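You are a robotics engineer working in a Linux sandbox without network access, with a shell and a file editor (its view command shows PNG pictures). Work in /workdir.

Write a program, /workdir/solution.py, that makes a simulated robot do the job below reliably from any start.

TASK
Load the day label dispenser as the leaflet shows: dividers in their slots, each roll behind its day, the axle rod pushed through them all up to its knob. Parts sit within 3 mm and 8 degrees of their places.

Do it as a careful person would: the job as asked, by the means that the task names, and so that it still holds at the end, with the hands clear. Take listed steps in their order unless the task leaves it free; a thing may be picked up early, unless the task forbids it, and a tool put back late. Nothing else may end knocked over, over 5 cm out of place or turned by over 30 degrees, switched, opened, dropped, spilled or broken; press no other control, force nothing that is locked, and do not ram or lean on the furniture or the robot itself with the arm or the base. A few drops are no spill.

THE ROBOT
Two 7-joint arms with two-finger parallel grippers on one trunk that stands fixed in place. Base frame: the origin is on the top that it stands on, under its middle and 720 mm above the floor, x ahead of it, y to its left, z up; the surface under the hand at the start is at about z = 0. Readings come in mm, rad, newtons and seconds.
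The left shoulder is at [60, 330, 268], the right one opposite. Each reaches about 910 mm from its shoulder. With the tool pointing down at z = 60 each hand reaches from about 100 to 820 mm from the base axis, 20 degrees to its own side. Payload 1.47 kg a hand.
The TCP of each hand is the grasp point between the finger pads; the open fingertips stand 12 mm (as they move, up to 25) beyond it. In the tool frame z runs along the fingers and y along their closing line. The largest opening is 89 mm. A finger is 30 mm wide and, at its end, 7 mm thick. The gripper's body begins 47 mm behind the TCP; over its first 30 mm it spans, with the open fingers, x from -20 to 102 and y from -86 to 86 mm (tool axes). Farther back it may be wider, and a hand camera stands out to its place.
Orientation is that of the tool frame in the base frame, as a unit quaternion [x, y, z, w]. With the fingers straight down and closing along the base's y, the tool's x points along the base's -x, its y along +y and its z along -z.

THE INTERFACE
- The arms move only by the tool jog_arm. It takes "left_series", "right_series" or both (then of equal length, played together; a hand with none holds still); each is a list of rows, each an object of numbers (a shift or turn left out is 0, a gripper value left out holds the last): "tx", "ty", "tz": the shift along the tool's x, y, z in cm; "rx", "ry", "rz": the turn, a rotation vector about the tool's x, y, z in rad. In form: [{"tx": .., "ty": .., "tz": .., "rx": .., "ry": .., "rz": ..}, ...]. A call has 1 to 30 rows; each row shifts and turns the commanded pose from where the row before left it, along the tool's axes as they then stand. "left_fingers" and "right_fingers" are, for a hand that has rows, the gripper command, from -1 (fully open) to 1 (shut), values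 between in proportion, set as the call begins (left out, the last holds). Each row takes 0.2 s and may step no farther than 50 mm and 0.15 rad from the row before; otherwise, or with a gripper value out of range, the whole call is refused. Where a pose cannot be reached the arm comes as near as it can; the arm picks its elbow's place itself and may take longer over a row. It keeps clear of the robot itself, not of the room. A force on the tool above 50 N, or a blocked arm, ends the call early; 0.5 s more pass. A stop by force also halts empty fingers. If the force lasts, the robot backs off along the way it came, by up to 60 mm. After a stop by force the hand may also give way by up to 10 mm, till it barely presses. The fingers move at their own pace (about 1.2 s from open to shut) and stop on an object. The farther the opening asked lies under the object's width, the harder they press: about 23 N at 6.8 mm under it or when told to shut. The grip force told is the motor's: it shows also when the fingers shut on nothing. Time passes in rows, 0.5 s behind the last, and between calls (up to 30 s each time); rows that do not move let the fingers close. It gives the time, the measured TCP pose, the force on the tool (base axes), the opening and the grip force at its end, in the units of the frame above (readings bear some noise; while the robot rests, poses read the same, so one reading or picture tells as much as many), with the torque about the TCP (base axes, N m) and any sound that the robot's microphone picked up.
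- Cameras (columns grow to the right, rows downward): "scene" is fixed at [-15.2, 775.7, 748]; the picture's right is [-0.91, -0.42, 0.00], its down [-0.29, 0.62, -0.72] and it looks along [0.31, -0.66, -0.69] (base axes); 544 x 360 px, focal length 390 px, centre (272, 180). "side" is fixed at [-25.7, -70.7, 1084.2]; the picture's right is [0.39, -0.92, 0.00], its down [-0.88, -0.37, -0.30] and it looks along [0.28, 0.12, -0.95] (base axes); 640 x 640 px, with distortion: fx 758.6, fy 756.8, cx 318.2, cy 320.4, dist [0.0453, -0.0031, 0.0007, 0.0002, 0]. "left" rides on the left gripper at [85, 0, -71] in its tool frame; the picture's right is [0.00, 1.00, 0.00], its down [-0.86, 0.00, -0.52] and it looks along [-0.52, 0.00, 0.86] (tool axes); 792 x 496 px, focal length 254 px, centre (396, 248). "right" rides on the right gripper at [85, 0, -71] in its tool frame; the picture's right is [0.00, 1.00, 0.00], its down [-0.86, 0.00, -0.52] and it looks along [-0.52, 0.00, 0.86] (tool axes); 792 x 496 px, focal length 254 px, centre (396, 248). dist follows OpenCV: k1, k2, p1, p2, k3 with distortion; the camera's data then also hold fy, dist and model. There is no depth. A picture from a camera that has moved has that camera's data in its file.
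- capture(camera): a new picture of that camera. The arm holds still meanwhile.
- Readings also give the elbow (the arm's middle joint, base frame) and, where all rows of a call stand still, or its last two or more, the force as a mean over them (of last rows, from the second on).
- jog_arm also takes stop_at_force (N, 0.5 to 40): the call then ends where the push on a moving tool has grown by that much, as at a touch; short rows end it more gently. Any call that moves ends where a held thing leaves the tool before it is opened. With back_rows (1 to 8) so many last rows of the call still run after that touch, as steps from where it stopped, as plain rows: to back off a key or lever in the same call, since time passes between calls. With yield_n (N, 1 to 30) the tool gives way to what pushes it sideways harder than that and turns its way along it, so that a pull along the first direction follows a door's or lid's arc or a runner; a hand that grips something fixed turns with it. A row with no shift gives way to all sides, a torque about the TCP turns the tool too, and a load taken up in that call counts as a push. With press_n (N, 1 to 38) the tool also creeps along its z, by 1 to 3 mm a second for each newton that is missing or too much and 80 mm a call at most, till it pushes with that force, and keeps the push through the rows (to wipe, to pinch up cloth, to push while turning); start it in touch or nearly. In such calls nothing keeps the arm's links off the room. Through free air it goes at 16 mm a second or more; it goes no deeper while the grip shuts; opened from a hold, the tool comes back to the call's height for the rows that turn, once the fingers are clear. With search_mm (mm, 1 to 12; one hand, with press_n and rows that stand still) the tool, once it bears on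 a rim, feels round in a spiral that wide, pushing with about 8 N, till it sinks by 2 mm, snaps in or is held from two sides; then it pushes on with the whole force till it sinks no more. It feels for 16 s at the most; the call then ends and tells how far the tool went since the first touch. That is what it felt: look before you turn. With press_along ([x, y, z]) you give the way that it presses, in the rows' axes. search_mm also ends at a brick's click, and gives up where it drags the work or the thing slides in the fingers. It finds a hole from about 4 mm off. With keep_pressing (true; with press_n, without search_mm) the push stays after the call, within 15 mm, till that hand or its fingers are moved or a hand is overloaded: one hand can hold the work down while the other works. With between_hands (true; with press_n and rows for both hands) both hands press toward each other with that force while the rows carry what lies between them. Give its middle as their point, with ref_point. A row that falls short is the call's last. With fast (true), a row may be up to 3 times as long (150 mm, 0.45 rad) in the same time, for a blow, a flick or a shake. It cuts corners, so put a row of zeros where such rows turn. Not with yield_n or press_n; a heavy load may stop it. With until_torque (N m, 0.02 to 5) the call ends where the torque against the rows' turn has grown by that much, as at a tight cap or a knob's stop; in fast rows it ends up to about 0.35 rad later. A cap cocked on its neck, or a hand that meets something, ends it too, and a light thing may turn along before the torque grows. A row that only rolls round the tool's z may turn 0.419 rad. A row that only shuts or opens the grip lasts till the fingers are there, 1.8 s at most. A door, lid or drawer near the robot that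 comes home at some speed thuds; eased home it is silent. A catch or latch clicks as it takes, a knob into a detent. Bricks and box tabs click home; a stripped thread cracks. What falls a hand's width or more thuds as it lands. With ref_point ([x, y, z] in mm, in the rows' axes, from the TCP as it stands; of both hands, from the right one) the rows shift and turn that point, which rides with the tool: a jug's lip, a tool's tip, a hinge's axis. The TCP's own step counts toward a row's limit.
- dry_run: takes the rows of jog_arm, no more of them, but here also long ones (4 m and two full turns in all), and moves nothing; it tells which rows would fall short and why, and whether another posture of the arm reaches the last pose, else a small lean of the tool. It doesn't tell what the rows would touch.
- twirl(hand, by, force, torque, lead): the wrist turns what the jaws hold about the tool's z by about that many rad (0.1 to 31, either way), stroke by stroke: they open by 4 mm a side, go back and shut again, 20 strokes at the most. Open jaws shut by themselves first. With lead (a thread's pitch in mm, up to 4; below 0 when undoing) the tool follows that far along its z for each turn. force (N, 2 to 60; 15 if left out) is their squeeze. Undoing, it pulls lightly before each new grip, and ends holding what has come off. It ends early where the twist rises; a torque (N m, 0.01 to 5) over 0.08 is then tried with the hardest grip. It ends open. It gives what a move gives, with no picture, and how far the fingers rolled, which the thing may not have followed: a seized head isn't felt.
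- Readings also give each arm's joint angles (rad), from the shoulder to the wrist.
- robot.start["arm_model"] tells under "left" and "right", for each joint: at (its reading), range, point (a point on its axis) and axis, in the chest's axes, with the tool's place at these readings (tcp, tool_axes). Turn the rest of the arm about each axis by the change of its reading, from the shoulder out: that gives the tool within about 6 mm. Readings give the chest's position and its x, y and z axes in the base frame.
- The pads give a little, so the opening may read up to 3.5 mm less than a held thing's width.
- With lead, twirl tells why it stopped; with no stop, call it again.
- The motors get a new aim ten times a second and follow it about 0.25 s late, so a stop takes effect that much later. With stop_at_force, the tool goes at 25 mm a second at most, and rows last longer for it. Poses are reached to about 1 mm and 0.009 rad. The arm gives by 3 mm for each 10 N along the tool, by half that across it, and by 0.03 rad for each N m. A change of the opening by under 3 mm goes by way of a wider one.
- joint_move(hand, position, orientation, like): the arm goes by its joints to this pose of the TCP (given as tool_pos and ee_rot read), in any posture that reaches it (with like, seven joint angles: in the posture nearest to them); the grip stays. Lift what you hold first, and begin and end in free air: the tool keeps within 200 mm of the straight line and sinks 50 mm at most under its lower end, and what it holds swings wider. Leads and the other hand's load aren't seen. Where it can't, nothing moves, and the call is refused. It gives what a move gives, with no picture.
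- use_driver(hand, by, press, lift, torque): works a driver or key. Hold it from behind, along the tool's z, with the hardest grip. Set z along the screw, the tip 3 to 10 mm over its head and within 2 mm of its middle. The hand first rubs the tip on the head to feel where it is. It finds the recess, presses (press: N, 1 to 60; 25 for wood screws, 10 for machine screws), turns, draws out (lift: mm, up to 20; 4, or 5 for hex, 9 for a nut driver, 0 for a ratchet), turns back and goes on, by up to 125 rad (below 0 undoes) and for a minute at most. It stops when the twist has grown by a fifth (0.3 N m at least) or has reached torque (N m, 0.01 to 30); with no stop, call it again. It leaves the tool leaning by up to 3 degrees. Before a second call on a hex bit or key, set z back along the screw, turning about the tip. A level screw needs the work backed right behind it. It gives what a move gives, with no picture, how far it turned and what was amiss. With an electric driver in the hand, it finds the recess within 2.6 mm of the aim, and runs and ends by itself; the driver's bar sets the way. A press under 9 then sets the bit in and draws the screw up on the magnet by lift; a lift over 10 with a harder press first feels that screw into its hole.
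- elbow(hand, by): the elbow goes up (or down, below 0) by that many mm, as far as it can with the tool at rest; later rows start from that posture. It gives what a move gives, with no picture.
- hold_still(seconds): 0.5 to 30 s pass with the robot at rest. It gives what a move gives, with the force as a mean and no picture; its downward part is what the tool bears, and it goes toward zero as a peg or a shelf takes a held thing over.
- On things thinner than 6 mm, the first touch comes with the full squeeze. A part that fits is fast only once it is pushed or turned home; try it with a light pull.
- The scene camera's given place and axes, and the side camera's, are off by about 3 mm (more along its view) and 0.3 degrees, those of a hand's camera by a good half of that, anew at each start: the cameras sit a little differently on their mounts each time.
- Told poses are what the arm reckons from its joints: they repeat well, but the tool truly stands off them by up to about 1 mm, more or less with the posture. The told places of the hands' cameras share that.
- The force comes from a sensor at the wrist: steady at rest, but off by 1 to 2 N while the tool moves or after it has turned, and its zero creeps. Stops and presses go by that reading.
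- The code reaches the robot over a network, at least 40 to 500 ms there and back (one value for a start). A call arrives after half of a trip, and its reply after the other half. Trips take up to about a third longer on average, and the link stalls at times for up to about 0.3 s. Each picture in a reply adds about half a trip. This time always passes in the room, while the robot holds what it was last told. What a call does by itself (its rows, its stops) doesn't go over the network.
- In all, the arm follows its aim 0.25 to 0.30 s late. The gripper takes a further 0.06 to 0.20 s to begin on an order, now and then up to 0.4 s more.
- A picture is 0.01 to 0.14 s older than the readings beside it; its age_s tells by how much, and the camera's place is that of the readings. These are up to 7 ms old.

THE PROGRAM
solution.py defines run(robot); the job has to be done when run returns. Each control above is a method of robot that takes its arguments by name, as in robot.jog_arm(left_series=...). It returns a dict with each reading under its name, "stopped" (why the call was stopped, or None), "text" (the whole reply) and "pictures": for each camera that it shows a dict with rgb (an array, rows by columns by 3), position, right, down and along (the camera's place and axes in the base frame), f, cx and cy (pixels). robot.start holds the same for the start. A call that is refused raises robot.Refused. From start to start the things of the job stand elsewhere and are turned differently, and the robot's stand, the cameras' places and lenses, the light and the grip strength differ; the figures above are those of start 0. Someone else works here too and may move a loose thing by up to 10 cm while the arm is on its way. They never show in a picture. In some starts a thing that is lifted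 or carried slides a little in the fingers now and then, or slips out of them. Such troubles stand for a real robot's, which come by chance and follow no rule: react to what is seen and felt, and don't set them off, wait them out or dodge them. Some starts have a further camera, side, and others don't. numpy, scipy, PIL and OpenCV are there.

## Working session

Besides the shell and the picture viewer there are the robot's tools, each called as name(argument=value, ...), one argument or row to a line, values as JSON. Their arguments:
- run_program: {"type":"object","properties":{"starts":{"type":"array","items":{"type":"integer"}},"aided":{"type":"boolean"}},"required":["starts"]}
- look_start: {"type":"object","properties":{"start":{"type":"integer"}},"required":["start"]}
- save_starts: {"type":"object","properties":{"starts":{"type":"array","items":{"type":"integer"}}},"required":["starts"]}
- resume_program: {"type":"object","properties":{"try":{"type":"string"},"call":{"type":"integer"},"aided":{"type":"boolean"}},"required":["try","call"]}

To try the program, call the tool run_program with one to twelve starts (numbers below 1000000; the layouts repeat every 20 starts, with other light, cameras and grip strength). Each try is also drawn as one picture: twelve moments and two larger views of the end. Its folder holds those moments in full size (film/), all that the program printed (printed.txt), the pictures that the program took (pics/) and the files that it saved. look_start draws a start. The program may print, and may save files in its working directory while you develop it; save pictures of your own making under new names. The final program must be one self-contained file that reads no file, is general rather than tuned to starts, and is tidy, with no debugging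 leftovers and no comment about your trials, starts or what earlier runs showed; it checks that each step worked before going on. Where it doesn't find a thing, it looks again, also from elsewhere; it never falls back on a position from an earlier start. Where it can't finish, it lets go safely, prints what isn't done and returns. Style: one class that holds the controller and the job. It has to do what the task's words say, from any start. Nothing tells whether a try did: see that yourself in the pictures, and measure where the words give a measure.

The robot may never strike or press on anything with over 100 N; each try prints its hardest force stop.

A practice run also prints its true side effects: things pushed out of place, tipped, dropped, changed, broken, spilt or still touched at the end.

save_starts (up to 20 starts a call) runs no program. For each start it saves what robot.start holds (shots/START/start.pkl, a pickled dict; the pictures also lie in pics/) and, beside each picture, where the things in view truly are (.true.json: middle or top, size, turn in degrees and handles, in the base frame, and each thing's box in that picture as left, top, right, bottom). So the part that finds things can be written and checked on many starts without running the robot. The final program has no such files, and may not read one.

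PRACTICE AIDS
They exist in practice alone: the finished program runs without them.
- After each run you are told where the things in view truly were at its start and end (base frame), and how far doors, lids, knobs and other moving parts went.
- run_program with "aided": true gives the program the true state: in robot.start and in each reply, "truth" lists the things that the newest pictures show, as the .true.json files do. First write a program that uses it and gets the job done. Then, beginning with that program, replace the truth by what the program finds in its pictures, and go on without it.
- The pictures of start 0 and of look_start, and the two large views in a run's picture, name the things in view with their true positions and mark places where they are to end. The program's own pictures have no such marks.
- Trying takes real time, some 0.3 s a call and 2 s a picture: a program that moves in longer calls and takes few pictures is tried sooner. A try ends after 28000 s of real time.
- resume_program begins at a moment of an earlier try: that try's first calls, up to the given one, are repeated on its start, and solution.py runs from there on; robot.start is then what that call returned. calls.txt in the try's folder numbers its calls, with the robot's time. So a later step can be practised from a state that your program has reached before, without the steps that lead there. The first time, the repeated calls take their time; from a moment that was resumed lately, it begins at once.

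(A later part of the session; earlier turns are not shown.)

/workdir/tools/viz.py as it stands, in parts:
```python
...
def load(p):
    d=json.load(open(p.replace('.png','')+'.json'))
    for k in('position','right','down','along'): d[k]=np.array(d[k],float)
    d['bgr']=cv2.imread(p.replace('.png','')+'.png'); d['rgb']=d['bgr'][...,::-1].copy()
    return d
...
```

run_program(
  starts=[43,44,45,46,47,48,49,50,51,52,53,54],
  aided=true,
)

```text
start 43: the program ran to its end; ended at 541 s after 386 calls; force stops 0; side effects: none; picture: runs/012_start43/film.png
truly, at the start (base frame, mm): label dispenser middle [282.0, 141.0, 40.0], turned 58.0 degrees; monday label roll middle [319.0, 454.0, 35.0], turned 0.0 degrees; tuesday label roll middle [215.0, 396.0, 35.0], turned 0.0 degrees; wednesday label roll middle [319.0, 338.0, 35.0], turned 0.0 degrees; thursday label roll middle [215.0, 512.0, 35.0], turned 0.0 degrees; friday label roll middle [319.0, 396.0, 35.0], turned 0.0 degrees; saturday label roll middle [215.0, 338.0, 35.0], turned 0.0 degrees; sunday label roll middle [215.0, 454.0, 35.0], turned 0.0 degrees; divider middle [214.0, -60.0, 38.0], turned -89.0 degrees; divider middle [214.0, -100.0, 38.0], turned -89.0 degrees; divider middle [215.0, -140.0, 38.0], turned -89.0 degrees; divider middle [215.0, -180.0, 38.0], turned -89.0 degrees; divider middle [216.0, -220.0, 38.0], turned -89.0 degrees; divider middle [216.0, -260.0, 38.0], turned -89.0 degrees; axle rod middle [311.0, -159.0, 28.0], turned -179.0 degrees; day label leaflet middle [570.0, 234.0, 133.0], turned -82.0 degrees
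truly, at the end (base frame, mm): label dispenser middle [235.0, 147.0, 40.0], turned -90.0 degrees; monday label roll middle [241.0, 248.0, 47.0], turned -180.0 degrees; tuesday label roll middle [240.0, 214.0, 47.0], turned 0.0 degrees; wednesday label roll middle [239.0, 181.0, 47.0], turned -1.0 degrees; thursday label roll middle [239.0, 146.0, 47.0], turned 0.0 degrees; friday label roll middle [239.0, 113.0, 47.0], turned 0.0 degrees; saturday label roll middle [241.0, 79.0, 47.0], turned 0.0 degrees; sunday label roll middle [240.0, 47.0, 47.0], turned 0.0 degrees; divider middle [239.0, 233.0, 50.0], turned -90.0 degrees; divider middle [239.0, 199.0, 50.0], turned -90.0 degrees; divider middle [240.0, 164.0, 50.0], turned -90.0 degrees; divider middle [240.0, 131.0, 50.0], turned -90.0 degrees; divider middle [240.0, 97.0, 50.0], turned -90.0 degrees; divider middle [240.0, 64.0, 50.0], turned -90.0 degrees; axle rod middle [241.0, 136.0, 46.0], turned -180.0 degrees; roll cradle middle [268.0, 425.0, 15.0], turned -90.0 degrees

start 44: the program ran to its end; ended at 91 s after 47 calls; force stops 0; side effects: divider is still touched; picture: runs/012_start44/film.png
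truly, at the start (base frame, mm): label dispenser middle [232.0, 134.0, 40.0], turned 174.0 degrees; monday label roll middle [343.0, 398.0, 35.0], turned -4.0 degrees; tuesday label roll middle [236.0, 348.0, 35.0], turned -4.0 degrees; wednesday label roll middle [335.0, 282.0, 35.0], turned -4.0 degrees; thursday label roll middle [244.0, 463.0, 35.0], turned -4.0 degrees; friday label roll middle [339.0, 340.0, 35.0], turned -4.0 degrees; saturday label roll middle [232.0, 290.0, 35.0], turned -4.0 degrees; sunday label roll middle [240.0, 405.0, 35.0], turned -4.0 degrees; divider middle [240.0, -113.0, 38.0], turned -96.0 degrees; divider middle [236.0, -153.0, 38.0], turned -96.0 degrees; divider middle [233.0, -193.0, 38.0], turned -96.0 degrees; divider middle [229.0, -232.0, 38.0], turned -96.0 degrees; divider middle [225.0, -272.0, 38.0], turned -96.0 degrees; divider middle [221.0, -312.0, 38.0], turned -96.0 degrees; axle rod middle [326.0, -222.0, 28.0], turned 174.0 degrees; roll cradle middle [290.0, 373.0, 15.0], turned -94.0 degrees
truly, at the end (base frame, mm): label dispenser middle [179.0, 116.0, 40.0], turned -88.0 degrees; monday label roll middle [343.0, 398.0, 35.0], turned -4.0 degrees; tuesday label roll middle [236.0, 348.0, 35.0], turned -4.0 degrees; wednesday label roll middle [335.0, 282.0, 35.0], turned -4.0 degrees; thursday label roll middle [244.0, 463.0, 35.0], turned -4.0 degrees; friday label roll middle [339.0, 340.0, 35.0], turned -4.0 degrees; saturday label roll middle [232.0, 290.0, 35.0], turned -4.0 degrees; sunday label roll middle [240.0, 405.0, 35.0], turned -4.0 degrees; divider middle [240.0, 181.0, 111.0], turned -90.0 degrees; divider middle [236.0, -153.0, 38.0], turned -96.0 degrees; divider middle [233.0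, -192.0, 38.0], turned -96.0 degrees; divider middle [229.0, -232.0, 38.0], turned -96.0 degrees; divider middle [225.0, -272.0, 38.0], turned -96.0 degrees; divider middle [221.0, -312.0, 38.0], turned -96.0 degrees; axle rod middle [326.0, -221.0, 28.0], turned 174.0 degrees; roll cradle middle [290.0, 373.0, 15.0], turned -94.0 degrees
SETBACK lost at call 47 in set_divider:766 look:486

start 45: the program ran to its end; ended at 518 s after 333 calls; force stops 0; side effects: label rod is still touched; picture: runs/012_start45/film.png
truly, at the start (base frame, mm): label dispenser middle [235.0, 118.0, 40.0], turned 141.0 degrees; monday label roll middle [320.0, 404.0, 35.0], turned -4.0 degrees; tuesday label roll middle [212.0, 354.0, 35.0], turned -4.0 degrees; wednesday label roll middle [311.0, 288.0, 35.0], turned -4.0 degrees; thursday label roll middle [221.0, 469.0, 35.0], turned -4.0 degrees; friday label roll middle [315.0, 346.0, 35.0], turned -4.0 degrees; saturday label roll middle [207.0, 296.0, 35.0], turned -4.0 degrees; sunday label roll middle [216.0, 412.0, 35.0], turned -4.0 degrees; divider middle [244.0, -118.0, 38.0], turned -96.0 degrees; divider middle [240.0, -158.0, 38.0], turned -96.0 degrees; divider middle [236.0, -198.0, 38.0], turned -96.0 degrees; divider middle [232.0, -238.0, 38.0], turned -96.0 degrees; divider middle [229.0, -277.0, 38.0], turned -96.0 degrees; divider middle [225.0, -317.0, 38.0], turned -96.0 degrees; axle rod middle [329.0, -227.0, 28.0], turned 174.0 degrees; day label leaflet middle [545.0, 182.0, 133.0], turned -93.0 degrees
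truly, at the end (base frame, mm): label dispenser middle [234.0, 99.0, 40.0], turned -90.0 degrees; monday label roll middle [238.0, 200.0, 47.0], turned 0.0 degrees; tuesday label roll middle [239.0, 166.0, 47.0], turned 0.0 degrees; wednesday label roll middle [239.0, 133.0, 47.0], turned -1.0 degrees; thursday label roll middle [238.0, 99.0, 47.0], turned 0.0 degrees; friday label roll middle [238.0, 65.0, 47.0], turned 1.0 degrees; saturday label roll middle [240.0, 31.0, 47.0], turned 0.0 degrees; sunday label roll middle [240.0, -1.0, 47.0], turned 0.0 degrees; divider middle [240.0, 183.0, 50.0], turned -90.0 degrees; divider middle [240.0, 150.0, 50.0], turned -90.0 degrees; divider middle [240.0, 116.0, 50.0], turned -90.0 degrees; divider middle [240.0, 82.0, 50.0], turned -90.0 degrees; divider middle [239.0, 48.0, 50.0], turned -90.0 degrees; divider middle [240.0, 14.0, 50.0], turned -90.0 degrees; axle rod middle [238.0, 32.0, 47.0], turned -178.0 degrees; divider rack middle [274.0, -221.0, 15.0], turned -96.0 degrees
SETBACK lost at call 333 in set_rod:917 glide:270

start 46: the program ran to its end; ended at 88 s after 47 calls; force stops 0; side effects: divider is still touched; picture: runs/012_start46/film.png
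truly, at the start (base frame, mm): label dispenser middle [239.0, 125.0, 40.0], turned 29.0 degrees; monday label roll middle [326.0, 435.0, 35.0], turned 1.0 degrees; tuesday label roll middle [224.0, 374.0, 35.0], turned 1.0 degrees; wednesday label roll middle [329.0, 319.0, 35.0], turned 1.0 degrees; thursday label roll middle [221.0, 490.0, 35.0], turned 1.0 degrees; friday label roll middle [328.0, 377.0, 35.0], turned 1.0 degrees; saturday label roll middle [225.0, 316.0, 35.0], turned 1.0 degrees; sunday label roll middle [222.0, 432.0, 35.0], turned 1.0 degrees; divider middle [250.0, -119.0, 38.0], turned -92.0 degrees; divider middle [249.0, -159.0, 38.0], turned -92.0 degrees; divider middle [247.0, -199.0, 38.0], turned -92.0 degrees; divider middle [246.0, -239.0, 38.0], turned -92.0 degrees; divider middle [244.0, -279.0, 38.0], turned -92.0 degrees; divider middle [243.0, -319.0, 38.0], turned -92.0 degrees; axle rod middle [342.0, -223.0, 28.0], turned 178.0 degrees; day label leaflet middle [585.0, 164.0, 133.0], turned -92.0 degrees
truly, at the end (base frame, mm): label dispenser middle [140.0, 81.0, 40.0], turned -88.0 degrees; monday label roll middle [326.0, 435.0, 35.0], turned 1.0 degrees; tuesday label roll middle [224.0, 374.0, 35.0], turned 1.0 degrees; wednesday label roll middle [329.0, 319.0, 35.0], turned 1.0 degrees; thursday label roll middle [221.0, 490.0, 35.0], turned 1.0 degrees; friday label roll middle [328.0, 377.0, 35.0], turned 1.0 degrees; saturday label roll middle [225.0, 316.0, 35.0], turned 1.0 degrees; sunday label roll middle [222.0, 432.0, 35.0], turned 1.0 degrees; divider middle [238.0, 193.0, 110.0], turned -90.0 degrees; divider middle [249.0, -159.0, 38.0], turned -92.0 degrees; divider middle [247.0, -199.0,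 38.0], turned -92.0 degrees; divider middle [246.0, -239.0, 38.0], turned -92.0 degrees; divider middle [244.0, -279.0, 38.0], turned -92.0 degrees; divider middle [243.0, -319.0, 38.0], turned -92.0 degrees; axle rod middle [342.0, -223.0, 28.0], turned 178.0 degrees; roll cradle middle [276.0, 405.0, 15.0], turned -89.0 degrees
SETBACK lost at call 47 in set_divider:766 look:486

start 47: the program ran to its end; ended at 508 s after 353 calls; force stops 0; side effects: none; picture: runs/012_start47/film.png
truly, at the start (base frame, mm): label dispenser middle [255.0, 142.0, 40.0], turned -74.0 degrees; monday label roll middle [306.0, 473.0, 35.0], turned 2.0 degrees; tuesday label roll middle [204.0, 412.0, 35.0], turned 2.0 degrees; wednesday label roll middle [310.0, 357.0, 35.0], turned 2.0 degrees; thursday label roll middle [200.0, 528.0, 35.0], turned 2.0 degrees; friday label roll middle [308.0, 415.0, 35.0], turned 2.0 degrees; saturday label roll middle [206.0, 354.0, 35.0], turned 2.0 degrees; sunday label roll middle [202.0, 470.0, 35.0], turned 2.0 degrees; divider middle [213.0, -74.0, 38.0], turned -90.0 degrees; divider middle [213.0, -114.0, 38.0], turned -90.0 degrees; divider middle [213.0, -154.0, 38.0], turned -90.0 degrees; divider middle [213.0, -194.0, 38.0], turned -90.0 degrees; divider middle [213.0, -234.0, 38.0], turned -90.0 degrees; divider middle [213.0, -274.0, 38.0], turned -90.0 degrees; axle rod middle [309.0, -174.0, 28.0], turned 180.0 degrees; day label leaflet middle [470.0, 229.0, 133.0], turned -90.0 degrees
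truly, at the end (base frame, mm): label dispenser middle [235.0, 148.0, 40.0], turned -90.0 degrees; monday label roll middle [242.0, 250.0, 47.0], turned 180.0 degrees; tuesday label roll middle [240.0, 217.0, 47.0], turned -2.0 degrees; wednesday label roll middle [240.0, 182.0, 47.0], turned 0.0 degrees; thursday label roll middle [240.0, 148.0, 47.0], turned 0.0 degrees; friday label roll middle [239.0, 115.0, 47.0], turned 0.0 degrees; saturday label roll middle [241.0, 81.0, 47.0], turned 1.0 degrees; sunday label roll middle [239.0, 47.0, 47.0], turned 0.0 degrees; divider middle [240.0, 235.0, 50.0], turned -90.0 degrees; divider middle [241.0, 201.0, 50.0], turned -90.0 degrees; divider middle [240.0, 167.0, 50.0], turned -90.0 degrees; divider middle [241.0, 133.0, 50.0], turned -90.0 degrees; divider middle [240.0, 100.0, 50.0], turned -90.0 degrees; divider middle [241.0, 66.0, 50.0], turned -90.0 degrees; axle rod middle [241.0, 137.0, 46.0], turned 180.0 degrees; roll cradle middle [255.0, 443.0, 15.0], turned -88.0 degrees

start 48: the program ran to its end; ended at 437 s after 295 calls; force stops 0; side effects: none; picture: runs/012_start48/film.png
truly, at the start (base frame, mm): label dispenser middle [244.0, 89.0, 40.0], turned -83.0 degrees; monday label roll middle [308.0, 397.0, 35.0], turned -2.0 degrees; tuesday label roll middle [202.0, 343.0, 35.0], turned -2.0 degrees; wednesday label roll middle [304.0, 281.0, 35.0], turned -2.0 degrees; thursday label roll middle [207.0, 459.0, 35.0], turned -2.0 degrees; friday label roll middle [306.0, 339.0, 35.0], turned -2.0 degrees; saturday label roll middle [200.0, 285.0, 35.0], turned -2.0 degrees; sunday label roll middle [204.0, 401.0, 35.0], turned -2.0 degrees; divider middle [260.0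, -121.0, 38.0], turned -94.0 degrees; divider middle [258.0, -161.0, 38.0], turned -94.0 degrees; divider middle [255.0, -201.0, 38.0], turned -94.0 degrees; divider middle [253.0, -241.0, 38.0], turned -94.0 degrees; divider middle [250.0, -281.0, 38.0], turned -94.0 degrees; divider middle [248.0, -321.0, 38.0], turned -94.0 degrees; axle rod middle [349.0, -227.0, 28.0], turned 176.0 degrees; day label leaflet middle [558.0, 103.0, 133.0], turned -96.0 degrees
truly, at the end (base frame, mm): label dispenser middle [244.0, 89.0, 40.0], turned -83.0 degrees; monday label roll middle [236.0, 190.0, 47.0], turned 7.0 degrees; tuesday label roll middle [241.0, 157.0, 47.0], turned 5.0 degrees; wednesday label roll middle [245.0, 123.0, 47.0], turned 7.0 degrees; thursday label roll middle [249.0, 89.0, 47.0], turned 9.0 degrees; friday label roll middle [254.0, 55.0, 47.0], turned 7.0 degrees; saturday label roll middle [258.0, 22.0, 47.0], turned 9.0 degrees; sunday label roll middle [263.0, -13.0, 47.0], turned 7.0 degrees; divider middle [238.0, 175.0, 50.0], turned -83.0 degrees; divider middle [242.0, 141.0, 50.0], turned -83.0 degrees; divider middle [247.0, 106.0, 50.0], turned -83.0 degrees; divider middle [251.0, 73.0, 50.0], turned -83.0 degrees; divider middle [256.0, 39.0, 50.0], turned -83.0 degrees; divider middle [259.0, 6.0, 50.0], turned -83.0 degrees; axle rod middle [251.0, 79.0, 46.0], turned -173.0 degrees; roll cradle middle [256.0, 370.0, 15.0], turned -92.0 degrees

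start 49: the program ran to its end; ended at 485 s after 322 calls; force stops 0; side effects: none; picture: runs/012_start49/film.png
truly, at the start (base frame, mm): label dispenser middle [243.0, 100.0, 40.0], turned 153.0 degrees; monday label roll middle [322.0, 400.0, 35.0], turned -5.0 degrees; tuesday label roll middle [213.0, 351.0, 35.0], turned -5.0 degrees; wednesday label roll middle [312.0, 284.0, 35.0], turned -5.0 degrees; thursday label roll middle [223.0, 466.0, 35.0], turned -5.0 degrees; friday label roll middle [317.0, 342.0, 35.0], turned -5.0 degrees; saturday label roll middle [209.0, 293.0, 35.0], turned -5.0 degrees; sunday label roll middle [218.0, 408.0, 35.0], turned -5.0 degrees; divider middle [227.0, -123.0, 38.0], turned -84.0 degrees; divider middle [231.0, -163.0, 38.0], turned -84.0 degrees; divider middle [235.0, -202.0, 38.0], turned -84.0 degrees; divider middle [239.0, -242.0, 38.0], turned -84.0 degrees; divider middle [243.0, -282.0, 38.0], turned -84.0 degrees; divider middle [247.0, -322.0, 38.0], turned -84.0 degrees; axle rod middle [332.0, -213.0, 28.0], turned -174.0 degrees; day label leaflet middle [552.0, 113.0, 133.0], turned -92.0 degrees
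truly, at the end (base frame, mm): label dispenser middle [235.0, 97.0, 40.0], turned -90.0 degrees; monday label roll middle [239.0, 198.0, 47.0], turned 0.0 degrees; tuesday label roll middle [240.0, 165.0, 47.0], turned 1.0 degrees; wednesday label roll middle [239.0, 131.0, 47.0], turned -1.0 degrees; thursday label roll middle [239.0, 97.0, 47.0], turned 0.0 degrees; friday label roll middle [239.0, 64.0, 47.0], turned 0.0 degrees; saturday label roll middle [241.0, 29.0, 47.0], turned 1.0 degrees; sunday label roll middle [239.0, -5.0, 47.0], turned 0.0 degrees; divider middle [240.0, 183.0, 50.0], turned -90.0 degrees; divider middle [240.0, 149.0, 49.0], turned -90.0 degrees; divider middle [240.0, 113.0, 50.0], turned -90.0 degrees; divider middle [240.0, 80.0, 50.0], turned -90.0 degrees; divider middle [240.0, 46.0, 50.0], turned -90.0 degrees; divider middle [239.0, 12.0, 50.0], turned -90.0 degrees; axle rod middle [240.0, 85.0, 46.0], turned 180.0 degrees; roll cradle middle [268.0, 375.0, 15.0], turned -95.0 degrees

start 50: the program ran to its end; ended at 563 s after 372 calls; force stops 0; side effects: none; picture: runs/012_start50/film.png
truly, at the start (base frame, mm): label dispenser middle [315.0, 85.0, 40.0], turned -85.0 degrees; monday label roll middle [332.0, 403.0, 35.0], turned -4.0 degrees; tuesday label roll middle [224.0, 353.0, 35.0], turned -4.0 degrees; wednesday label roll middle [324.0, 288.0, 35.0], turned -4.0 degrees; thursday label roll middle [233.0, 468.0, 35.0], turned -4.0 degrees; friday label roll middle [328.0, 345.0, 35.0], turned -4.0 degrees; saturday label roll middle [220.0, 295.0, 35.0], turned -4.0 degrees; sunday label roll middle [229.0, 411.0, 35.0], turned -4.0 degrees; divider middle [241.0, -116.0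, 38.0], turned -92.0 degrees; divider middle [239.0, -156.0, 38.0], turned -92.0 degrees; divider middle [238.0, -196.0, 38.0], turned -92.0 degrees; divider middle [237.0, -236.0, 38.0], turned -92.0 degrees; divider middle [236.0, -276.0, 38.0], turned -92.0 degrees; divider middle [234.0, -316.0, 38.0], turned -92.0 degrees; axle rod middle [333.0, -219.0, 28.0], turned 178.0 degrees; day label leaflet middle [558.0, 81.0, 133.0], turned -94.0 degrees
truly, at the end (base frame, mm): label dispenser middle [234.0, 96.0, 40.0], turned -90.0 degrees; monday label roll middle [238.0, 196.0, 47.0], turned 0.0 degrees; tuesday label roll middle [240.0, 163.0, 47.0], turned 0.0 degrees; wednesday label roll middle [238.0, 129.0, 47.0], turned 0.0 degrees; thursday label roll middle [239.0, 97.0, 47.0], turned -179.0 degrees; friday label roll middle [239.0, 62.0, 47.0], turned 0.0 degrees; saturday label roll middle [241.0, 28.0, 47.0], turned 0.0 degrees; sunday label roll middle [241.0, -5.0, 47.0], turned 0.0 degrees; divider middle [238.0, 181.0, 50.0], turned -90.0 degrees; divider middle [239.0, 148.0, 50.0], turned -90.0 degrees; divider middle [239.0, 113.0, 50.0], turned -90.0 degrees; divider middle [239.0, 79.0, 50.0], turned -90.0 degrees; divider middle [239.0, 47.0, 50.0], turned -90.0 degrees; divider middle [240.0, 10.0, 50.0], turned -90.0 degrees; axle rod middle [240.0, 84.0, 46.0], turned -180.0 degrees; roll cradle middle [279.0, 378.0, 15.0], turned -94.0 degrees

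start 51: the program ran to its end; ended at 491 s after 347 calls; force stops 0; side effects: none; picture: runs/012_start51/film.png
truly, at the start (base frame, mm): label dispenser middle [309.0, 110.0, 40.0], turned -93.0 degrees; monday label roll middle [340.0, 409.0, 35.0], turned -2.0 degrees; tuesday label roll middle [233.0, 355.0, 35.0], turned -2.0 degrees; wednesday label roll middle [335.0, 293.0, 35.0], turned -2.0 degrees; thursday label roll middle [238.0, 471.0, 35.0], turned -2.0 degrees; friday label roll middle [337.0, 351.0, 35.0], turned -2.0 degrees; saturday label roll middle [231.0, 297.0, 35.0], turned -2.0 degrees; sunday label roll middle [236.0, 413.0, 35.0], turned -2.0 degrees; divider middle [255.0, -110.0, 38.0], turned -98.0 degrees; divider middle [249.0, -150.0, 38.0], turned -98.0 degrees; divider middle [244.0, -189.0, 38.0], turned -98.0 degrees; divider middle [238.0, -229.0, 38.0], turned -98.0 degrees; divider middle [232.0, -269.0, 38.0], turned -98.0 degrees; divider middle [226.0, -308.0, 38.0], turned -98.0 degrees; axle rod middle [335.0, -223.0, 28.0], turned 172.0 degrees; day label leaflet middle [576.0, 64.0, 133.0], turned -89.0 degrees
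truly, at the end (base frame, mm): label dispenser middle [235.0, 104.0, 40.0], turned -90.0 degrees; monday label roll middle [239.0, 205.0, 47.0], turned 0.0 degrees; tuesday label roll middle [241.0, 171.0, 47.0], turned 1.0 degrees; wednesday label roll middle [239.0, 138.0, 47.0], turned 0.0 degrees; thursday label roll middle [239.0, 104.0, 47.0], turned 0.0 degrees; friday label roll middle [239.0, 70.0, 47.0], turned 0.0 degrees; saturday label roll middle [240.0, 36.0, 47.0], turned 1.0 degrees; sunday label roll middle [239.0, 3.0, 47.0], turned 1.0 degrees; divider middle [240.0, 190.0, 50.0], turned -90.0 degrees; divider middle [239.0, 155.0, 50.0], turned -90.0 degrees; divider middle [240.0, 122.0, 50.0], turned -90.0 degrees; divider middle [239.0, 89.0, 50.0], turned -90.0 degrees; divider middle [240.0, 55.0, 50.0], turned -90.0 degrees; divider middle [240.0, 21.0, 50.0], turned -90.0 degrees; axle rod middle [240.0, 93.0, 46.0], turned -180.0 degrees; roll cradle middle [287.0, 382.0, 15.0], turned -92.0 degrees

start 52: the program ran to its end; ended at 511 s after 356 calls; force stops 0; side effects: none; picture: runs/012_start52/film.png
truly, at the start (base frame, mm): label dispenser middle [258.0, 86.0, 40.0], turned -94.0 degrees; monday label roll middle [309.0, 402.0, 35.0], turned -4.0 degrees; tuesday label roll middle [201.0, 352.0, 35.0], turned -4.0 degrees; wednesday label roll middle [300.0, 286.0, 35.0], turned -4.0 degrees; thursday label roll middle [210.0, 468.0, 35.0], turned -4.0 degrees; friday label roll middle [305.0, 344.0, 35.0], turned -4.0 degrees; saturday label roll middle [197.0, 294.0, 35.0], turned -4.0 degrees; sunday label roll middle [206.0, 410.0, 35.0], turned -4.0 degrees; divider middle [223.0,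 -127.0, 38.0], turned -94.0 degrees; divider middle [220.0, -167.0, 38.0], turned -94.0 degrees; divider middle [218.0, -207.0, 38.0], turned -94.0 degrees; divider middle [215.0, -247.0, 38.0], turned -94.0 degrees; divider middle [213.0, -287.0, 38.0], turned -94.0 degrees; divider middle [211.0, -327.0, 38.0], turned -94.0 degrees; axle rod middle [312.0, -233.0, 28.0], turned 176.0 degrees; day label leaflet middle [561.0, 56.0, 133.0], turned -101.0 degrees
truly, at the end (base frame, mm): label dispenser middle [258.0, 86.0, 40.0], turned -94.0 degrees; monday label roll middle [271.0, 187.0, 47.0], turned -5.0 degrees; tuesday label roll middle [268.0, 153.0, 47.0], turned -5.0 degrees; wednesday label roll middle [265.0, 120.0, 47.0], turned -4.0 degrees; thursday label roll middle [263.0, 86.0, 47.0], turned -6.0 degrees; friday label roll middle [260.0, 53.0, 47.0], turned -5.0 degrees; saturday label roll middle [257.0, 18.0, 47.0], turned -4.0 degrees; sunday label roll middle [255.0, -17.0, 47.0], turned -4.0 degrees; divider middle [269.0, 172.0, 50.0], turned -94.0 degrees; divider middle [268.0, 138.0, 50.0], turned -94.0 degrees; divider middle [265.0, 103.0, 50.0], turned -94.0 degrees; divider middle [262.0, 70.0, 50.0], turned -94.0 degrees; divider middle [259.0, 37.0, 50.0], turned -94.0 degrees; divider middle [257.0, 3.0, 50.0], turned -94.0 degrees; axle rod middle [263.0, 74.0, 46.0], turned 176.0 degrees; roll cradle middle [256.0, 377.0, 15.0], turned -94.0 degrees

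start 53: the program ran to its end; ended at 558 s after 367 calls; force stops 0; side effects: none; picture: runs/012_start53/film.png
truly, at the start (base frame, mm): label dispenser middle [240.0, 154.0, 40.0], turned -163.0 degrees; monday label roll middle [337.0, 458.0, 35.0], turned -12.0 degrees; tuesday label roll middle [223.0, 424.0, 35.0], turned -12.0 degrees; wednesday label roll middle [312.0, 345.0, 35.0], turned -12.0 degrees; thursday label roll middle [248.0, 537.0, 35.0], turned -12.0 degrees; friday label roll middle [325.0, 401.0, 35.0], turned -12.0 degrees; saturday label roll middle [211.0, 367.0, 35.0], turned -12.0 degrees; sunday label roll middle [236.0, 480.0, 35.0], turned -12.0 degrees; divider middle [250.0, -55.0, 38.0], turned -90.0 degrees; divider middle [250.0, -95.0, 38.0], turned -90.0 degrees; divider middle [250.0, -135.0, 38.0], turned -90.0 degrees; divider middle [250.0, -175.0, 38.0], turned -90.0 degrees; divider middle [250.0, -215.0, 38.0], turned -90.0 degrees; divider middle [250.0, -255.0, 38.0], turned -90.0 degrees; axle rod middle [345.0, -155.0, 28.0], turned -180.0 degrees; day label leaflet middle [586.0, 141.0, 133.0], turned -89.0 degrees
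truly, at the end (base frame, mm): label dispenser middle [235.0, 154.0, 40.0], turned -90.0 degrees; monday label roll middle [241.0, 254.0, 47.0], turned -179.0 degrees; tuesday label roll middle [239.0, 221.0, 47.0], turned 1.0 degrees; wednesday label roll middle [239.0, 187.0, 47.0], turned 0.0 degrees; thursday label roll middle [239.0, 153.0, 47.0], turned 0.0 degrees; friday label roll middle [239.0, 120.0, 47.0], turned 1.0 degrees; saturday label roll middle [241.0, 84.0, 47.0], turned 1.0 degrees; sunday label roll middle [241.0, 54.0, 47.0], turned 180.0 degrees; divider middle [240.0, 239.0, 50.0], turned -90.0 degrees; divider middle [240.0, 206.0, 50.0], turned -90.0 degrees; divider middle [240.0, 172.0, 50.0], turned -90.0 degrees; divider middle [240.0, 138.0, 50.0], turned -90.0 degrees; divider middle [240.0, 105.0, 50.0], turned -90.0 degrees; divider middle [240.0, 69.0, 50.0], turned -90.0 degrees; axle rod middle [241.0, 142.0, 46.0], turned -180.0 degrees; roll cradle middle [281.0, 441.0, 15.0], turned -102.0 degrees

start 54: the program ran to its end; ended at 457 s after 305 calls; force stops 0; side effects: none; picture: runs/012_start54/film.png
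truly, at the start (base frame, mm): label dispenser middle [240.0, 36.0, 40.0], turned 20.0 degrees; monday label roll middle [318.0, 333.0, 35.0], turned -5.0 degrees; tuesday label roll middle [209.0, 285.0, 35.0], turned -5.0 degrees; wednesday label roll middle [307.0, 218.0, 35.0], turned -5.0 degrees; thursday label roll middle [220.0, 401.0, 35.0], turned -5.0 degrees; friday label roll middle [312.0, 276.0, 35.0], turned -5.0 degrees; saturday label roll middle [203.0, 228.0, 35.0], turned -5.0 degrees; sunday label roll middle [214.0, 343.0, 35.0], turned -5.0 degrees; divider middle [263.0, -174.0, 38.0], turned -90.0 degrees; divider middle [263.0, -214.0, 38.0], turned -90.0 degrees; divider middle [263.0, -254.0, 38.0], turned -90.0 degrees; divider middle [263.0, -294.0, 38.0], turned -90.0 degrees; divider middle [263.0, -334.0, 38.0], turned -90.0 degrees; divider middle [263.0, -374.0, 38.0], turned -90.0 degrees; axle rod middle [359.0, -274.0, 28.0], turned -180.0 degrees; day label leaflet middle [525.0, -23.0, 133.0], turned -92.0 degrees
truly, at the end (base frame, mm): label dispenser middle [234.0, 30.0, 40.0], turned -90.0 degrees; monday label roll middle [238.0, 130.0, 47.0], turned 0.0 degrees; tuesday label roll middle [238.0, 96.0, 47.0], turned 0.0 degrees; wednesday label roll middle [238.0, 63.0, 47.0], turned 0.0 degrees; thursday label roll middle [239.0, 29.0, 47.0], turned 0.0 degrees; friday label roll middle [238.0, -5.0, 47.0], turned 0.0 degrees; saturday label roll middle [240.0, -39.0, 47.0], turned 0.0 degrees; sunday label roll middle [240.0, -73.0, 47.0], turned 0.0 degrees; divider middle [239.0, 115.0, 50.0], turned -90.0 degrees; divider middle [239.0, 81.0, 50.0], turned -90.0 degrees; divider middle [239.0, 46.0, 50.0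], turned -90.0 degrees; divider middle [239.0, 12.0, 50.0], turned -90.0 degrees; divider middle [239.0, -22.0, 50.0], turned -90.0 degrees; divider middle [239.0, -55.0, 50.0], turned -90.0 degrees; axle rod middle [240.0, 18.0, 46.0], turned -180.0 degrees; roll cradle middle [264.0, 309.0, 15.0], turned -95.0 degrees
```

```bash
cd /workdir; for s in 43 45 47 48 49 50 51 52 53 54; do echo "== $s"; grep -E "OVERRIDE|rod|pushed|follow|LOST" runs/012_start$s/notes.txt | sed 's/(right hand): the force on the tool changed by as much as was asked; the//' | cut -c1-210; done
```

```text
== 43
357 rod 0.5 [-0.5, -0.6, -0.1, -0.0, -0.0, 0.3] [[2.4, 3.1, 0.5], 90]
360 rod grip 8.4
367 follow True
367 held rod 0.61 84 [-0.0, 0.0, 1.4, -0.0, -0.6, 0.0] [[2.7, -0.0, 0.6], 90] [13, 11, 20, 19, 18, 13, 22, 19, 19, 16, 16, 51, 48, 38, 30, 24, 25, 17]
369 rod in None [-0.2, -0.3, -0.8] [[3.4, 0.2, 0.2], 90]
373 rod at 190 None [0.3, 0.1, -0.5] [[2.4, 0.4, 1.2], 90]
374 rod at 130 None [-0.3, -0.3, -0.3] [[3.4, -0.3, 1.2], 90]
375 rod at 80 None [-0.4, -0.3, -2.8] [[4.4, -0.1, 1.2], 90]
376 rod at 38 None [0.5, -2.1, -6.6] [[4.4, 0.1, 1.2], 90]
382 pushed stopped in row 18  [-1.8, 0.2, -2.2] [[1.4, 1.3, -0.8], 90]
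== 45
311 rod 0.58 [-0.1, 0.4, -0.1, -0.0, 0.0, 0.0] [[3.0, 0.4, 0.1], 90]
314 rod grip 8.3
321 follow True
321 held rod 0.71 77 [-0.0, -0.0, -1.3, -0.0, -0.1, -0.0] [[3.0, -0.5, 1.6], 90] [14, 14, 14, 16, 17, 21, 19, 25, 24, 23, 47, 47, 55, 28, 19, 22, 16, 15]
323 follow True
323 held rod 0.7 74 [-0.0, 0.0, -0.1, 0.0, 0.1, 0.0] [[2.9, 0.2, 1.6], 90] [10, 11, 11, 18, 17, 14, 16, 20, 22, 19, 21, 45, 51, 52, 28, 18, 18, 15]
325 rod in None [0.3, -0.3, -1.3] [[3.2, 1.0, 1.5], 90]
328 rod at 190 None [0.2, -0.3, -2.2] [[3.2, 0.8, 1.5], 89]
329 rod at 130 None [0.5, -1.3, -3.3] [[4.2, 0.7, 0.5], 89]
330 rod at 80 None [1.1, -0.9, -4.5] [[5.2, 0.5, -0.5], 89]
331 rod at 38 stopped in row 9   [0.2, 2.7, -7.3] [[18.2, -0.5, -0.5], 89]
331 LOST right
== 47
323 rod 0.67 [-0.1, -0.2, -0.1, 0.0, 0.0, 0.1] [[2.9, 1.3, -0.1], 90]
326 rod grip 8.4
333 follow True
333 held rod 0.49 84 [0.0, -0.0, -0.1, -0.0, 0.1, -0.0] [[3.6, 0.3, 0.9], 90] [13, 17, 17, 22, 19, 23, 21, 19, 23, 27, 30, 40, 41, 41, 29, 14, 14, 14]
335 rod in None [0.0, -0.1, -0.6] [[3.6, -0.1, 0.5], 90]
339 rod at 190 None [0.1, 0.0, -0.2] [[3.6, -0.2, 0.5], 90]
340 rod at 130 None [0.0, 0.4, -0.9] [[3.6, 0.6, 0.5], 90]
341 rod at 80 None [-0.2, -0.1, -0.3] [[3.6, 0.5, -0.5], 90]
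342 rod at 38 None [-0.1, -0.1, -0.7] [[4.6, 0.4, -0.5], 90]
348 pushed stopped in row 18  [-2.7, -0.0, -0.5] [[2.6, 1.3, -1.5], 90]
== 48
265 rod 0.64 [0.1, 0.5, -0.1, -0.0, 0.0, 0.1] [[1.5, -0.1, 0.2], 90]
268 rod grip 8.4
275 follow True
275 held rod 0.71 83 [-0.0, 0.0, 0.8, -0.0, -1.8, 0.0] [[1.8, -0.9, 0.6], 88] [13, 15, 24, 22, 24, 30, 29, 32, 49, 57, 59, 33, 32, 19, 22, 17, 11, 11]
277 follow True
277 held rod 0.74 84 [-0.0, -0.0, -0.3, -0.0, 0.2, -0.0] [[1.3, -0.4, -0.1], 90] [14, 15, 20, 20, 21, 23, 23, 25, 22, 26, 30, 50, 62, 62, 25, 14, 12, 13]
279 rod in None [0.2, -0.1, -0.4] [[2.1, -0.6, 1.4], 90]
282 rod at 190 None [0.2, 0.0, -0.5] [[1.7, -1.1, 0.4], 90]
283 rod at 130 None [-0.2, 0.1, -0.5] [[2.2, -0.8, 0.4], 90]
284 rod at 80 None [0.3, -0.2, -0.3] [[2.9, -0.7, 1.4], 90]
285 rod at 38 None [-0.1, 0.2, -0.6] [[2.6, -0.5, 0.4], 90]
291 pushed stopped in row 18  [-0.7, 0.4, -0.6] [[0.4, 0.5, -0.6], 90]
== 49
21 OVERRIDE 6
294 rod 0.72 [-0.3, 0.3, -0.1, -0.0, 0.0, 0.3] [[2.1, 0.2, -0.1], 90]
297 rod grip 8.5
304 follow True
304 held rod 0.68 79 [0.0, -0.0, -0.2, -0.0, 0.2, 0.0] [[2.1, 0.7, 0.8], 90] [11, 12, 11, 15, 16, 19, 20, 20, 20, 33, 27, 52, 54, 52, 20, 20, 21, 17]
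306 rod in None [-0.2, 0.2, -0.2] [[1.5, 0.4, 0.3], 90]
309 rod at 190 None [0.1, -0.1, -0.4] [[1.5, 0.2, -0.7], 90]
310 rod at 130 None [-0.1, 0.1, -0.3] [[1.5, 0.8, -0.7], 90]
311 rod at 80 None [-0.1, 0.0, -0.6] [[2.5, 0.5, -0.7], 90]
312 rod at 38 None [0.0, -0.4, -0.3] [[2.5, 0.3, -0.7], 90]
318 pushed stopped in row 18  [-2.3, -0.5, 1.2] [[2.5, 0.0, -1.7], 90]
== 50
342 rod 0.53 [0.1, -0.2, -0.1, -0.0, 0.0, 0.1] [[1.8, 0.3, 0.0], 90]
345 rod grip 8.4
352 follow True
352 held rod 0.79 78 [0.0, 0.0, 0.4, 0.0, 0.5, 0.0] [[1.3, -0.2, -0.6], 90] [11, 10, 17, 17, 18, 15, 14, 15, 20, 26, 21, 22, 60, 62, 28, 29, 18, 20]
354 follow True
354 held rod 0.72 78 [-0.0, 0.0, 0.1, 0.0, -0.0, -0.0] [[1.6, -0.3, -0.8], 90] [13, 14, 18, 18, 15, 20, 18, 18, 28, 33, 31, 48, 56, 38, 39, 29, 19, 20]
356 rod in None [0.0, -0.1, -0.6] [[1.3, -0.6, -0.0], 90]
359 rod at 190 None [-0.1, 0.1, 0.0] [[1.3, -0.4, -1.0], 90]
360 rod at 130 None [0.0, -0.2, 0.2] [[1.3, -1.0, -1.0], 90]
361 rod at 80 None [0.2, 0.0, 0.1] [[1.3, -0.7, -1.0], 90]
362 rod at 38 None [0.2, -1.2, 3.4] [[2.3, -0.5, -1.0], 90]
368 pushed stopped in row 18  [-2.0, -0.4, 1.3] [[2.3, -0.3, -1.0], 90]
== 51
317 rod 0.59 [0.5, 0.4, -0.1, -0.0, 0.0, 0.3] [[1.5, 1.7, 0.1], 90]
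320 rod grip 8.4
327 follow True
327 held rod 0.61 74 [0.0, 0.0, 0.7, 0.0, 0.4, 0.0] [[1.9, -0.0, 0.4], 90] [10, 13, 10, 13, 12, 15, 21, 19, 19, 24, 20, 26, 44, 45, 28, 26, 22, 22]
329 follow True
329 held rod 0.76 74 [-0.0, -0.0, 0.3, 0.0, -0.1, -0.0] [[1.5, -0.1, 0.4], 90] [13, 11, 13, 15, 13, 15, 21, 22, 18, 28, 26, 56, 56, 51, 29, 20, 22, 24]
331 rod in None [-0.1, -0.1, -0.5] [[1.5, -0.1, -0.6], 90]
334 rod at 190 None [-0.2, 0.1, -0.7] [[0.5, -0.1, -0.6], 90]
335 rod at 130 None [0.0, -0.1, -0.6] [[1.5, -0.1, -0.6], 90]
336 rod at 80 None [0.2, 0.0, -0.4] [[1.5, -0.2, -0.6], 90]
337 rod at 38 None [1.3, -0.1, -0.1] [[2.5, -0.2, -0.6], 90]
343 pushed stopped in row 18  [-2.0, -0.7, 1.1] [[1.5, 0.8, -1.6], 90]
== 52
328 rod 0.62 [0.0, 0.4, -0.1, -0.0, 0.0, 0.1] [[1.9, -0.2, -0.2], 90]
331 rod grip 8.4
338 follow True
338 held rod 0.77 78 [-0.0, -0.0, 0.3, 0.0, -0.1, -0.0] [[2.2, -0.0, -0.3], 90] [13, 17, 19, 23, 22, 26, 26, 26, 24, 35, 39, 60, 60, 58, 32, 18, 18, 18]
340 rod in None [0.0, 0.0, -0.6] [[1.5, -0.7, 0.2], 90]
343 rod at 190 None [0.1, 0.3, -0.6] [[1.4, -0.2, 1.2], 90]
344 rod at 130 None [-0.2, 0.1, -0.5] [[3.2, -0.7, 0.2], 90]
345 rod at 80 None [-0.2, 0.1, -0.8] [[3.1, -0.6, 1.2], 90]
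346 rod at 38 None [1.2, -0.3, -0.6] [[3.0, -0.9, 0.2], 90]
352 pushed stopped in row 18  [-3.1, -0.3, -0.0] [[2.7, 1.1, -0.8], 90]
== 53
21 OVERRIDE 6
337 rod 0.64 [-0.4, 0.4, -0.1, 0.0, 0.0, 0.3] [[1.8, 1.1, -0.1], 90]
340 rod grip 8.4
347 follow True
347 held rod 0.52 84 [-0.0, 0.0, 0.9, 0.0, 0.1, -0.0] [[1.6, 0.1, -1.1], 90] [11, 11, 9, 14, 13, 17, 16, 20, 25, 28, 22, 36, 44, 42, 34, 21, 17, 19]
349 rod in None [0.0, -0.2, -0.4] [[2.0, 0.4, -1.3], 90]
352 rod at 190 None [0.1, 0.0, -0.5] [[2.0, -0.4, -1.3], 90]
353 rod at 130 None [-0.4, -0.3, -0.7] [[2.0, -0.1, -0.3], 90]
354 rod at 80 None [-0.2, 0.0, -0.2] [[2.0, -0.8, -1.3], 90]
355 rod at 38 None [0.4, -0.1, 0.0] [[2.0, 0.4, -0.3], 90]
361 pushed stopped in row 18  [-1.6, -0.5, 0.1] [[2.0, 1.5, -1.3], 90]
== 54
277 rod 0.58 [0.4, -0.3, -0.1, -0.0, 0.0, 0.2] [[0.4, 1.9, 0.4], 90]
280 rod grip 8.6
287 follow True
287 held rod 0.53 80 [0.0, 0.0, 0.5, 0.0, 0.2, 0.0] [[0.1, -0.4, 0.3], 90] [11, 9, 14, 15, 18, 11, 13, 16, 17, 18, 24, 26, 41, 42, 20, 13, 15, 11]
289 rod in None [0.0, 0.3, -0.7] [[0.5, -0.2, 1.3], 90]
292 rod at 190 None [-0.1, 0.0, -0.4] [[0.5, -0.1, 0.3], 90]
293 rod at 130 None [0.2, 0.0, -0.3] [[0.5, -0.0, 0.3], 90]
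294 rod at 80 None [0.1, -0.3, 0.7] [[0.5, -1.0, 0.3], 90]
295 rod at 38 None [-0.1, -0.2, 0.1] [[1.5, -0.9, 0.3], 90]
301 pushed stopped in row 18  [-1.6, -0.1, 0.3] [[1.5, 1.1, 0.3], 90]
```

```bash
cd /workdir; cat > tmp/a.py <<'E'
import json,glob,numpy as np
for s in range(43,55):
    L=json.load(open(f'runs/012_start{s}/log.json')); last={}
    for r in L:
        for n,c,y,t in r['truth']:
            if any(k in n for k in('dispenser','rack','cradle','leaflet')):
                if n in last and np.linalg.norm(np.subtract(c,last[n][0]))>2 and 'square_up' not in r['tag']: print(s,r['n'],r['t'],r['tag'],n,last[n],c,y)
                last[n]=(c,y,r['n'])
        if r['stopped'] and 'changed by as much' not in r['stopped']: print(s,r['n'],r['tag'],r['stopped'][:150])
        ex={k:v for k,v in r['extra'].items() if k not in('taken',)}
        if ex: print(s,r['n'],r['tag'],str(ex)[:150])
E
python3 tmp/a.py | head -60; grep -h -o '"size": [^]]*]' shots/0/pics/*scene.true.json | sort | uniq -c
```

```text
44 34 74.9 set_divider:757 fetch_divider:715 travel:516 swing:248 label dispenser ([235.0, 97.0, 40.0], -90.0, 33) [179.0, 116.0, 40.0] -88.0
46 34 73.1 set_divider:757 fetch_divider:715 travel:516 swing:248 label dispenser ([234.0, 108.0, 40.0], -90.0, 33) [140.0, 81.0, 40.0] -88.0
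52 1 survey:663 glide:270 {'head pan, tilt': [0.133, 1.129]}
52 2 survey:663 glide:270 {'head pan, tilt': [0.133, 1.129]}
52 3 survey:664 find_dispenser:564 look_from:498 travel:513 park:523 swing:248 {'head pan, tilt': [0.133, 1.129]}
52 4 survey:664 find_dispenser:564 look_from:498 travel:516 swing:248 {'head pan, tilt': [0.133, 1.129]}
52 6 survey:665 calibrate:585 look_from:498 travel:516 swing:248 {'head pan, tilt': [0.133, 1.129]}
52 8 survey:665 calibrate:585 look_from:498 travel:516 swing:248 {'head pan, tilt': [0.133, 1.129]}
52 10 survey:665 calibrate:585 look_from:498 travel:516 swing:248 {'head pan, tilt': [0.133, 1.129]}
52 12 survey:666 find_rack:601 look_from:498 travel:516 swing:248 {'head pan, tilt': [0.133, 1.129]}
52 14 survey:667 calibrate:585 look_from:498 travel:516 swing:248 {'head pan, tilt': [0.133, 1.129]}
52 16 survey:667 calibrate:585 look_from:498 travel:516 swing:248 {'head pan, tilt': [0.133, 1.129]}
52 18 survey:667 calibrate:585 look_from:498 travel:516 swing:248 {'head pan, tilt': [0.133, 1.129]}
52 20 survey:668 find_rolls:963 find_rolls:643 look_at:504 travel:516 swing:248 {'head pan, tilt': [0.133, 1.129]}
52 22 set_divider:757 fetch_divider:715 travel:516 swing:248 {'head pan, tilt': [0.133, 1.129]}
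52 24 set_divider:757 fetch_divider:727 glide:270 {'head pan, tilt': [0.133, 1.129]}
52 25 set_divider:757 fetch_divider:728 glide:270 {'head pan, tilt': [0.133, 1.129]}
52 26 set_divider:757 fetch_divider:728 grip:288 {'head pan, tilt': [0.133, 1.129]}
52 27 set_divider:757 fetch_divider:729 glide:270 {'head pan, tilt': [0.133, 1.129]}
52 28 set_divider:757 fetch_divider:730 glide:270 {'head pan, tilt': [0.133, 1.129]}
52 29 set_divider:758 watch_slot:738 swing:248 {'head pan, tilt': [0.133, 1.129]}
52 30 set_divider:758 watch_slot:740 grip:288 {'head pan, tilt': [0.133, 1.129]}
52 31 set_divider:761 glide:270 {'head pan, tilt': [0.133, 1.129]}
52 32 set_divider:763 glide:270 {'head pan, tilt': [0.133, 1.129]}
52 35 set_divider:770 glide:270 {'head pan, tilt': [0.133, 1.129]}
52 36 set_divider:771 glide:270 {'head pan, tilt': [0.133, 1.129]}
52 37 set_divider:775 glide:270 {'head pan, tilt': [0.133, 1.129]}
52 38 set_divider:763 glide:270 {'head pan, tilt': [0.133, 1.129]}
52 41 set_divider:770 glide:270 {'head pan, tilt': [0.133, 1.129]}
52 42 set_divider:771 glide:270 {'head pan, tilt': [0.133, 1.129]}
52 43 set_divider:778 glide:270 {'head pan, tilt': [0.133, 1.129]}
52 44 set_divider:779 grip:288 {'head pan, tilt': [0.133, 1.129]}
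52 45 set_divider:780 glide:270 {'head pan, tilt': [0.133, 1.129]}
52 46 set_divider:781 glide:270 {'head pan, tilt': [0.133, 1.129]}
52 48 set_divider:757 fetch_divider:715 travel:516 swing:248 {'head pan, tilt': [0.133, 1.129]}
52 50 set_divider:757 fetch_divider:727 glide:270 {'head pan, tilt': [0.133, 1.129]}
52 51 set_divider:757 fetch_divider:728 glide:270 {'head pan, tilt': [0.133, 1.129]}
52 52 set_divider:757 fetch_divider:728 grip:288 {'head pan, tilt': [0.133, 1.129]}
52 53 set_divider:757 fetch_divider:729 glide:270 {'head pan, tilt': [0.133, 1.129]}
52 54 set_divider:757 fetch_divider:730 glide:270 {'head pan, tilt': [0.133, 1.129]}
52 55 set_divider:758 watch_slot:738 swing:248 {'head pan, tilt': [0.133, 1.129]}
52 56 set_divider:758 watch_slot:740 grip:288 {'head pan, tilt': [0.133, 1.129]}
52 57 set_divider:761 glide:270 {'head pan, tilt': [0.133, 1.129]}
52 58 set_divider:763 glide:270 {'head pan, tilt': [0.133, 1.129]}
52 61 set_divider:770 glide:270 {'head pan, tilt': [0.133, 1.129]}
52 62 set_divider:771 glide:270 {'head pan, tilt': [0.133, 1.129]}
52 63 set_divider:778 glide:270 {'head pan, tilt': [0.133, 1.129]}
52 64 set_divider:779 grip:288 {'head pan, tilt': [0.133, 1.129]}
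52 65 set_divider:780 glide:270 {'head pan, tilt': [0.133, 1.129]}
52 66 set_divider:781 glide:270 {'head pan, tilt': [0.133, 1.129]}
52 68 set_divider:757 fetch_divider:715 travel:516 swing:248 {'head pan, tilt': [0.133, 1.129]}
52 70 set_divider:757 fetch_divider:727 glide:270 {'head pan, tilt': [0.133, 1.129]}
52 71 set_divider:757 fetch_divider:728 glide:270 {'head pan, tilt': [0.133, 1.129]}
52 72 set_divider:757 fetch_divider:728 grip:288 {'head pan, tilt': [0.133, 1.129]}
52 73 set_divider:757 fetch_divider:729 glide:270 {'head pan, tilt': [0.133, 1.129]}
52 74 set_divider:757 fetch_divider:730 glide:270 {'head pan, tilt': [0.133, 1.129]}
52 75 set_divider:758 watch_slot:738 swing:248 {'head pan, tilt': [0.133, 1.129]}
52 76 set_divider:758 watch_slot:740 grip:288 {'head pan, tilt': [0.133, 1.129]}
52 77 set_divider:761 glide:270 {'head pan, tilt': [0.133, 1.129]}
52 78 set_divider:763 glide:270 {'head pan, tilt': [0.133, 1.129]}
      1 "size": [230.0, 190.0, 30.0]
      1 "size": [24.0, 24.0, 274.0]
      1 "size": [257.0, 90.0, 79.0]
      6 "size": [3.0, 64.0, 59.0]
      7 "size": [54.0, 54.0, 25.0]Traceback (most recent call last):
  File "/workdir/tmp/a.py", line 11, in <module>
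    if ex: print(s,r['n'],r['tag'],str(ex)[:150])
           ~~~~~^^^^^^^^^^^^^^^^^^^^^^^^^^^^^^^^^
BrokenPipeError: [Errno 32] Broken pipe
```

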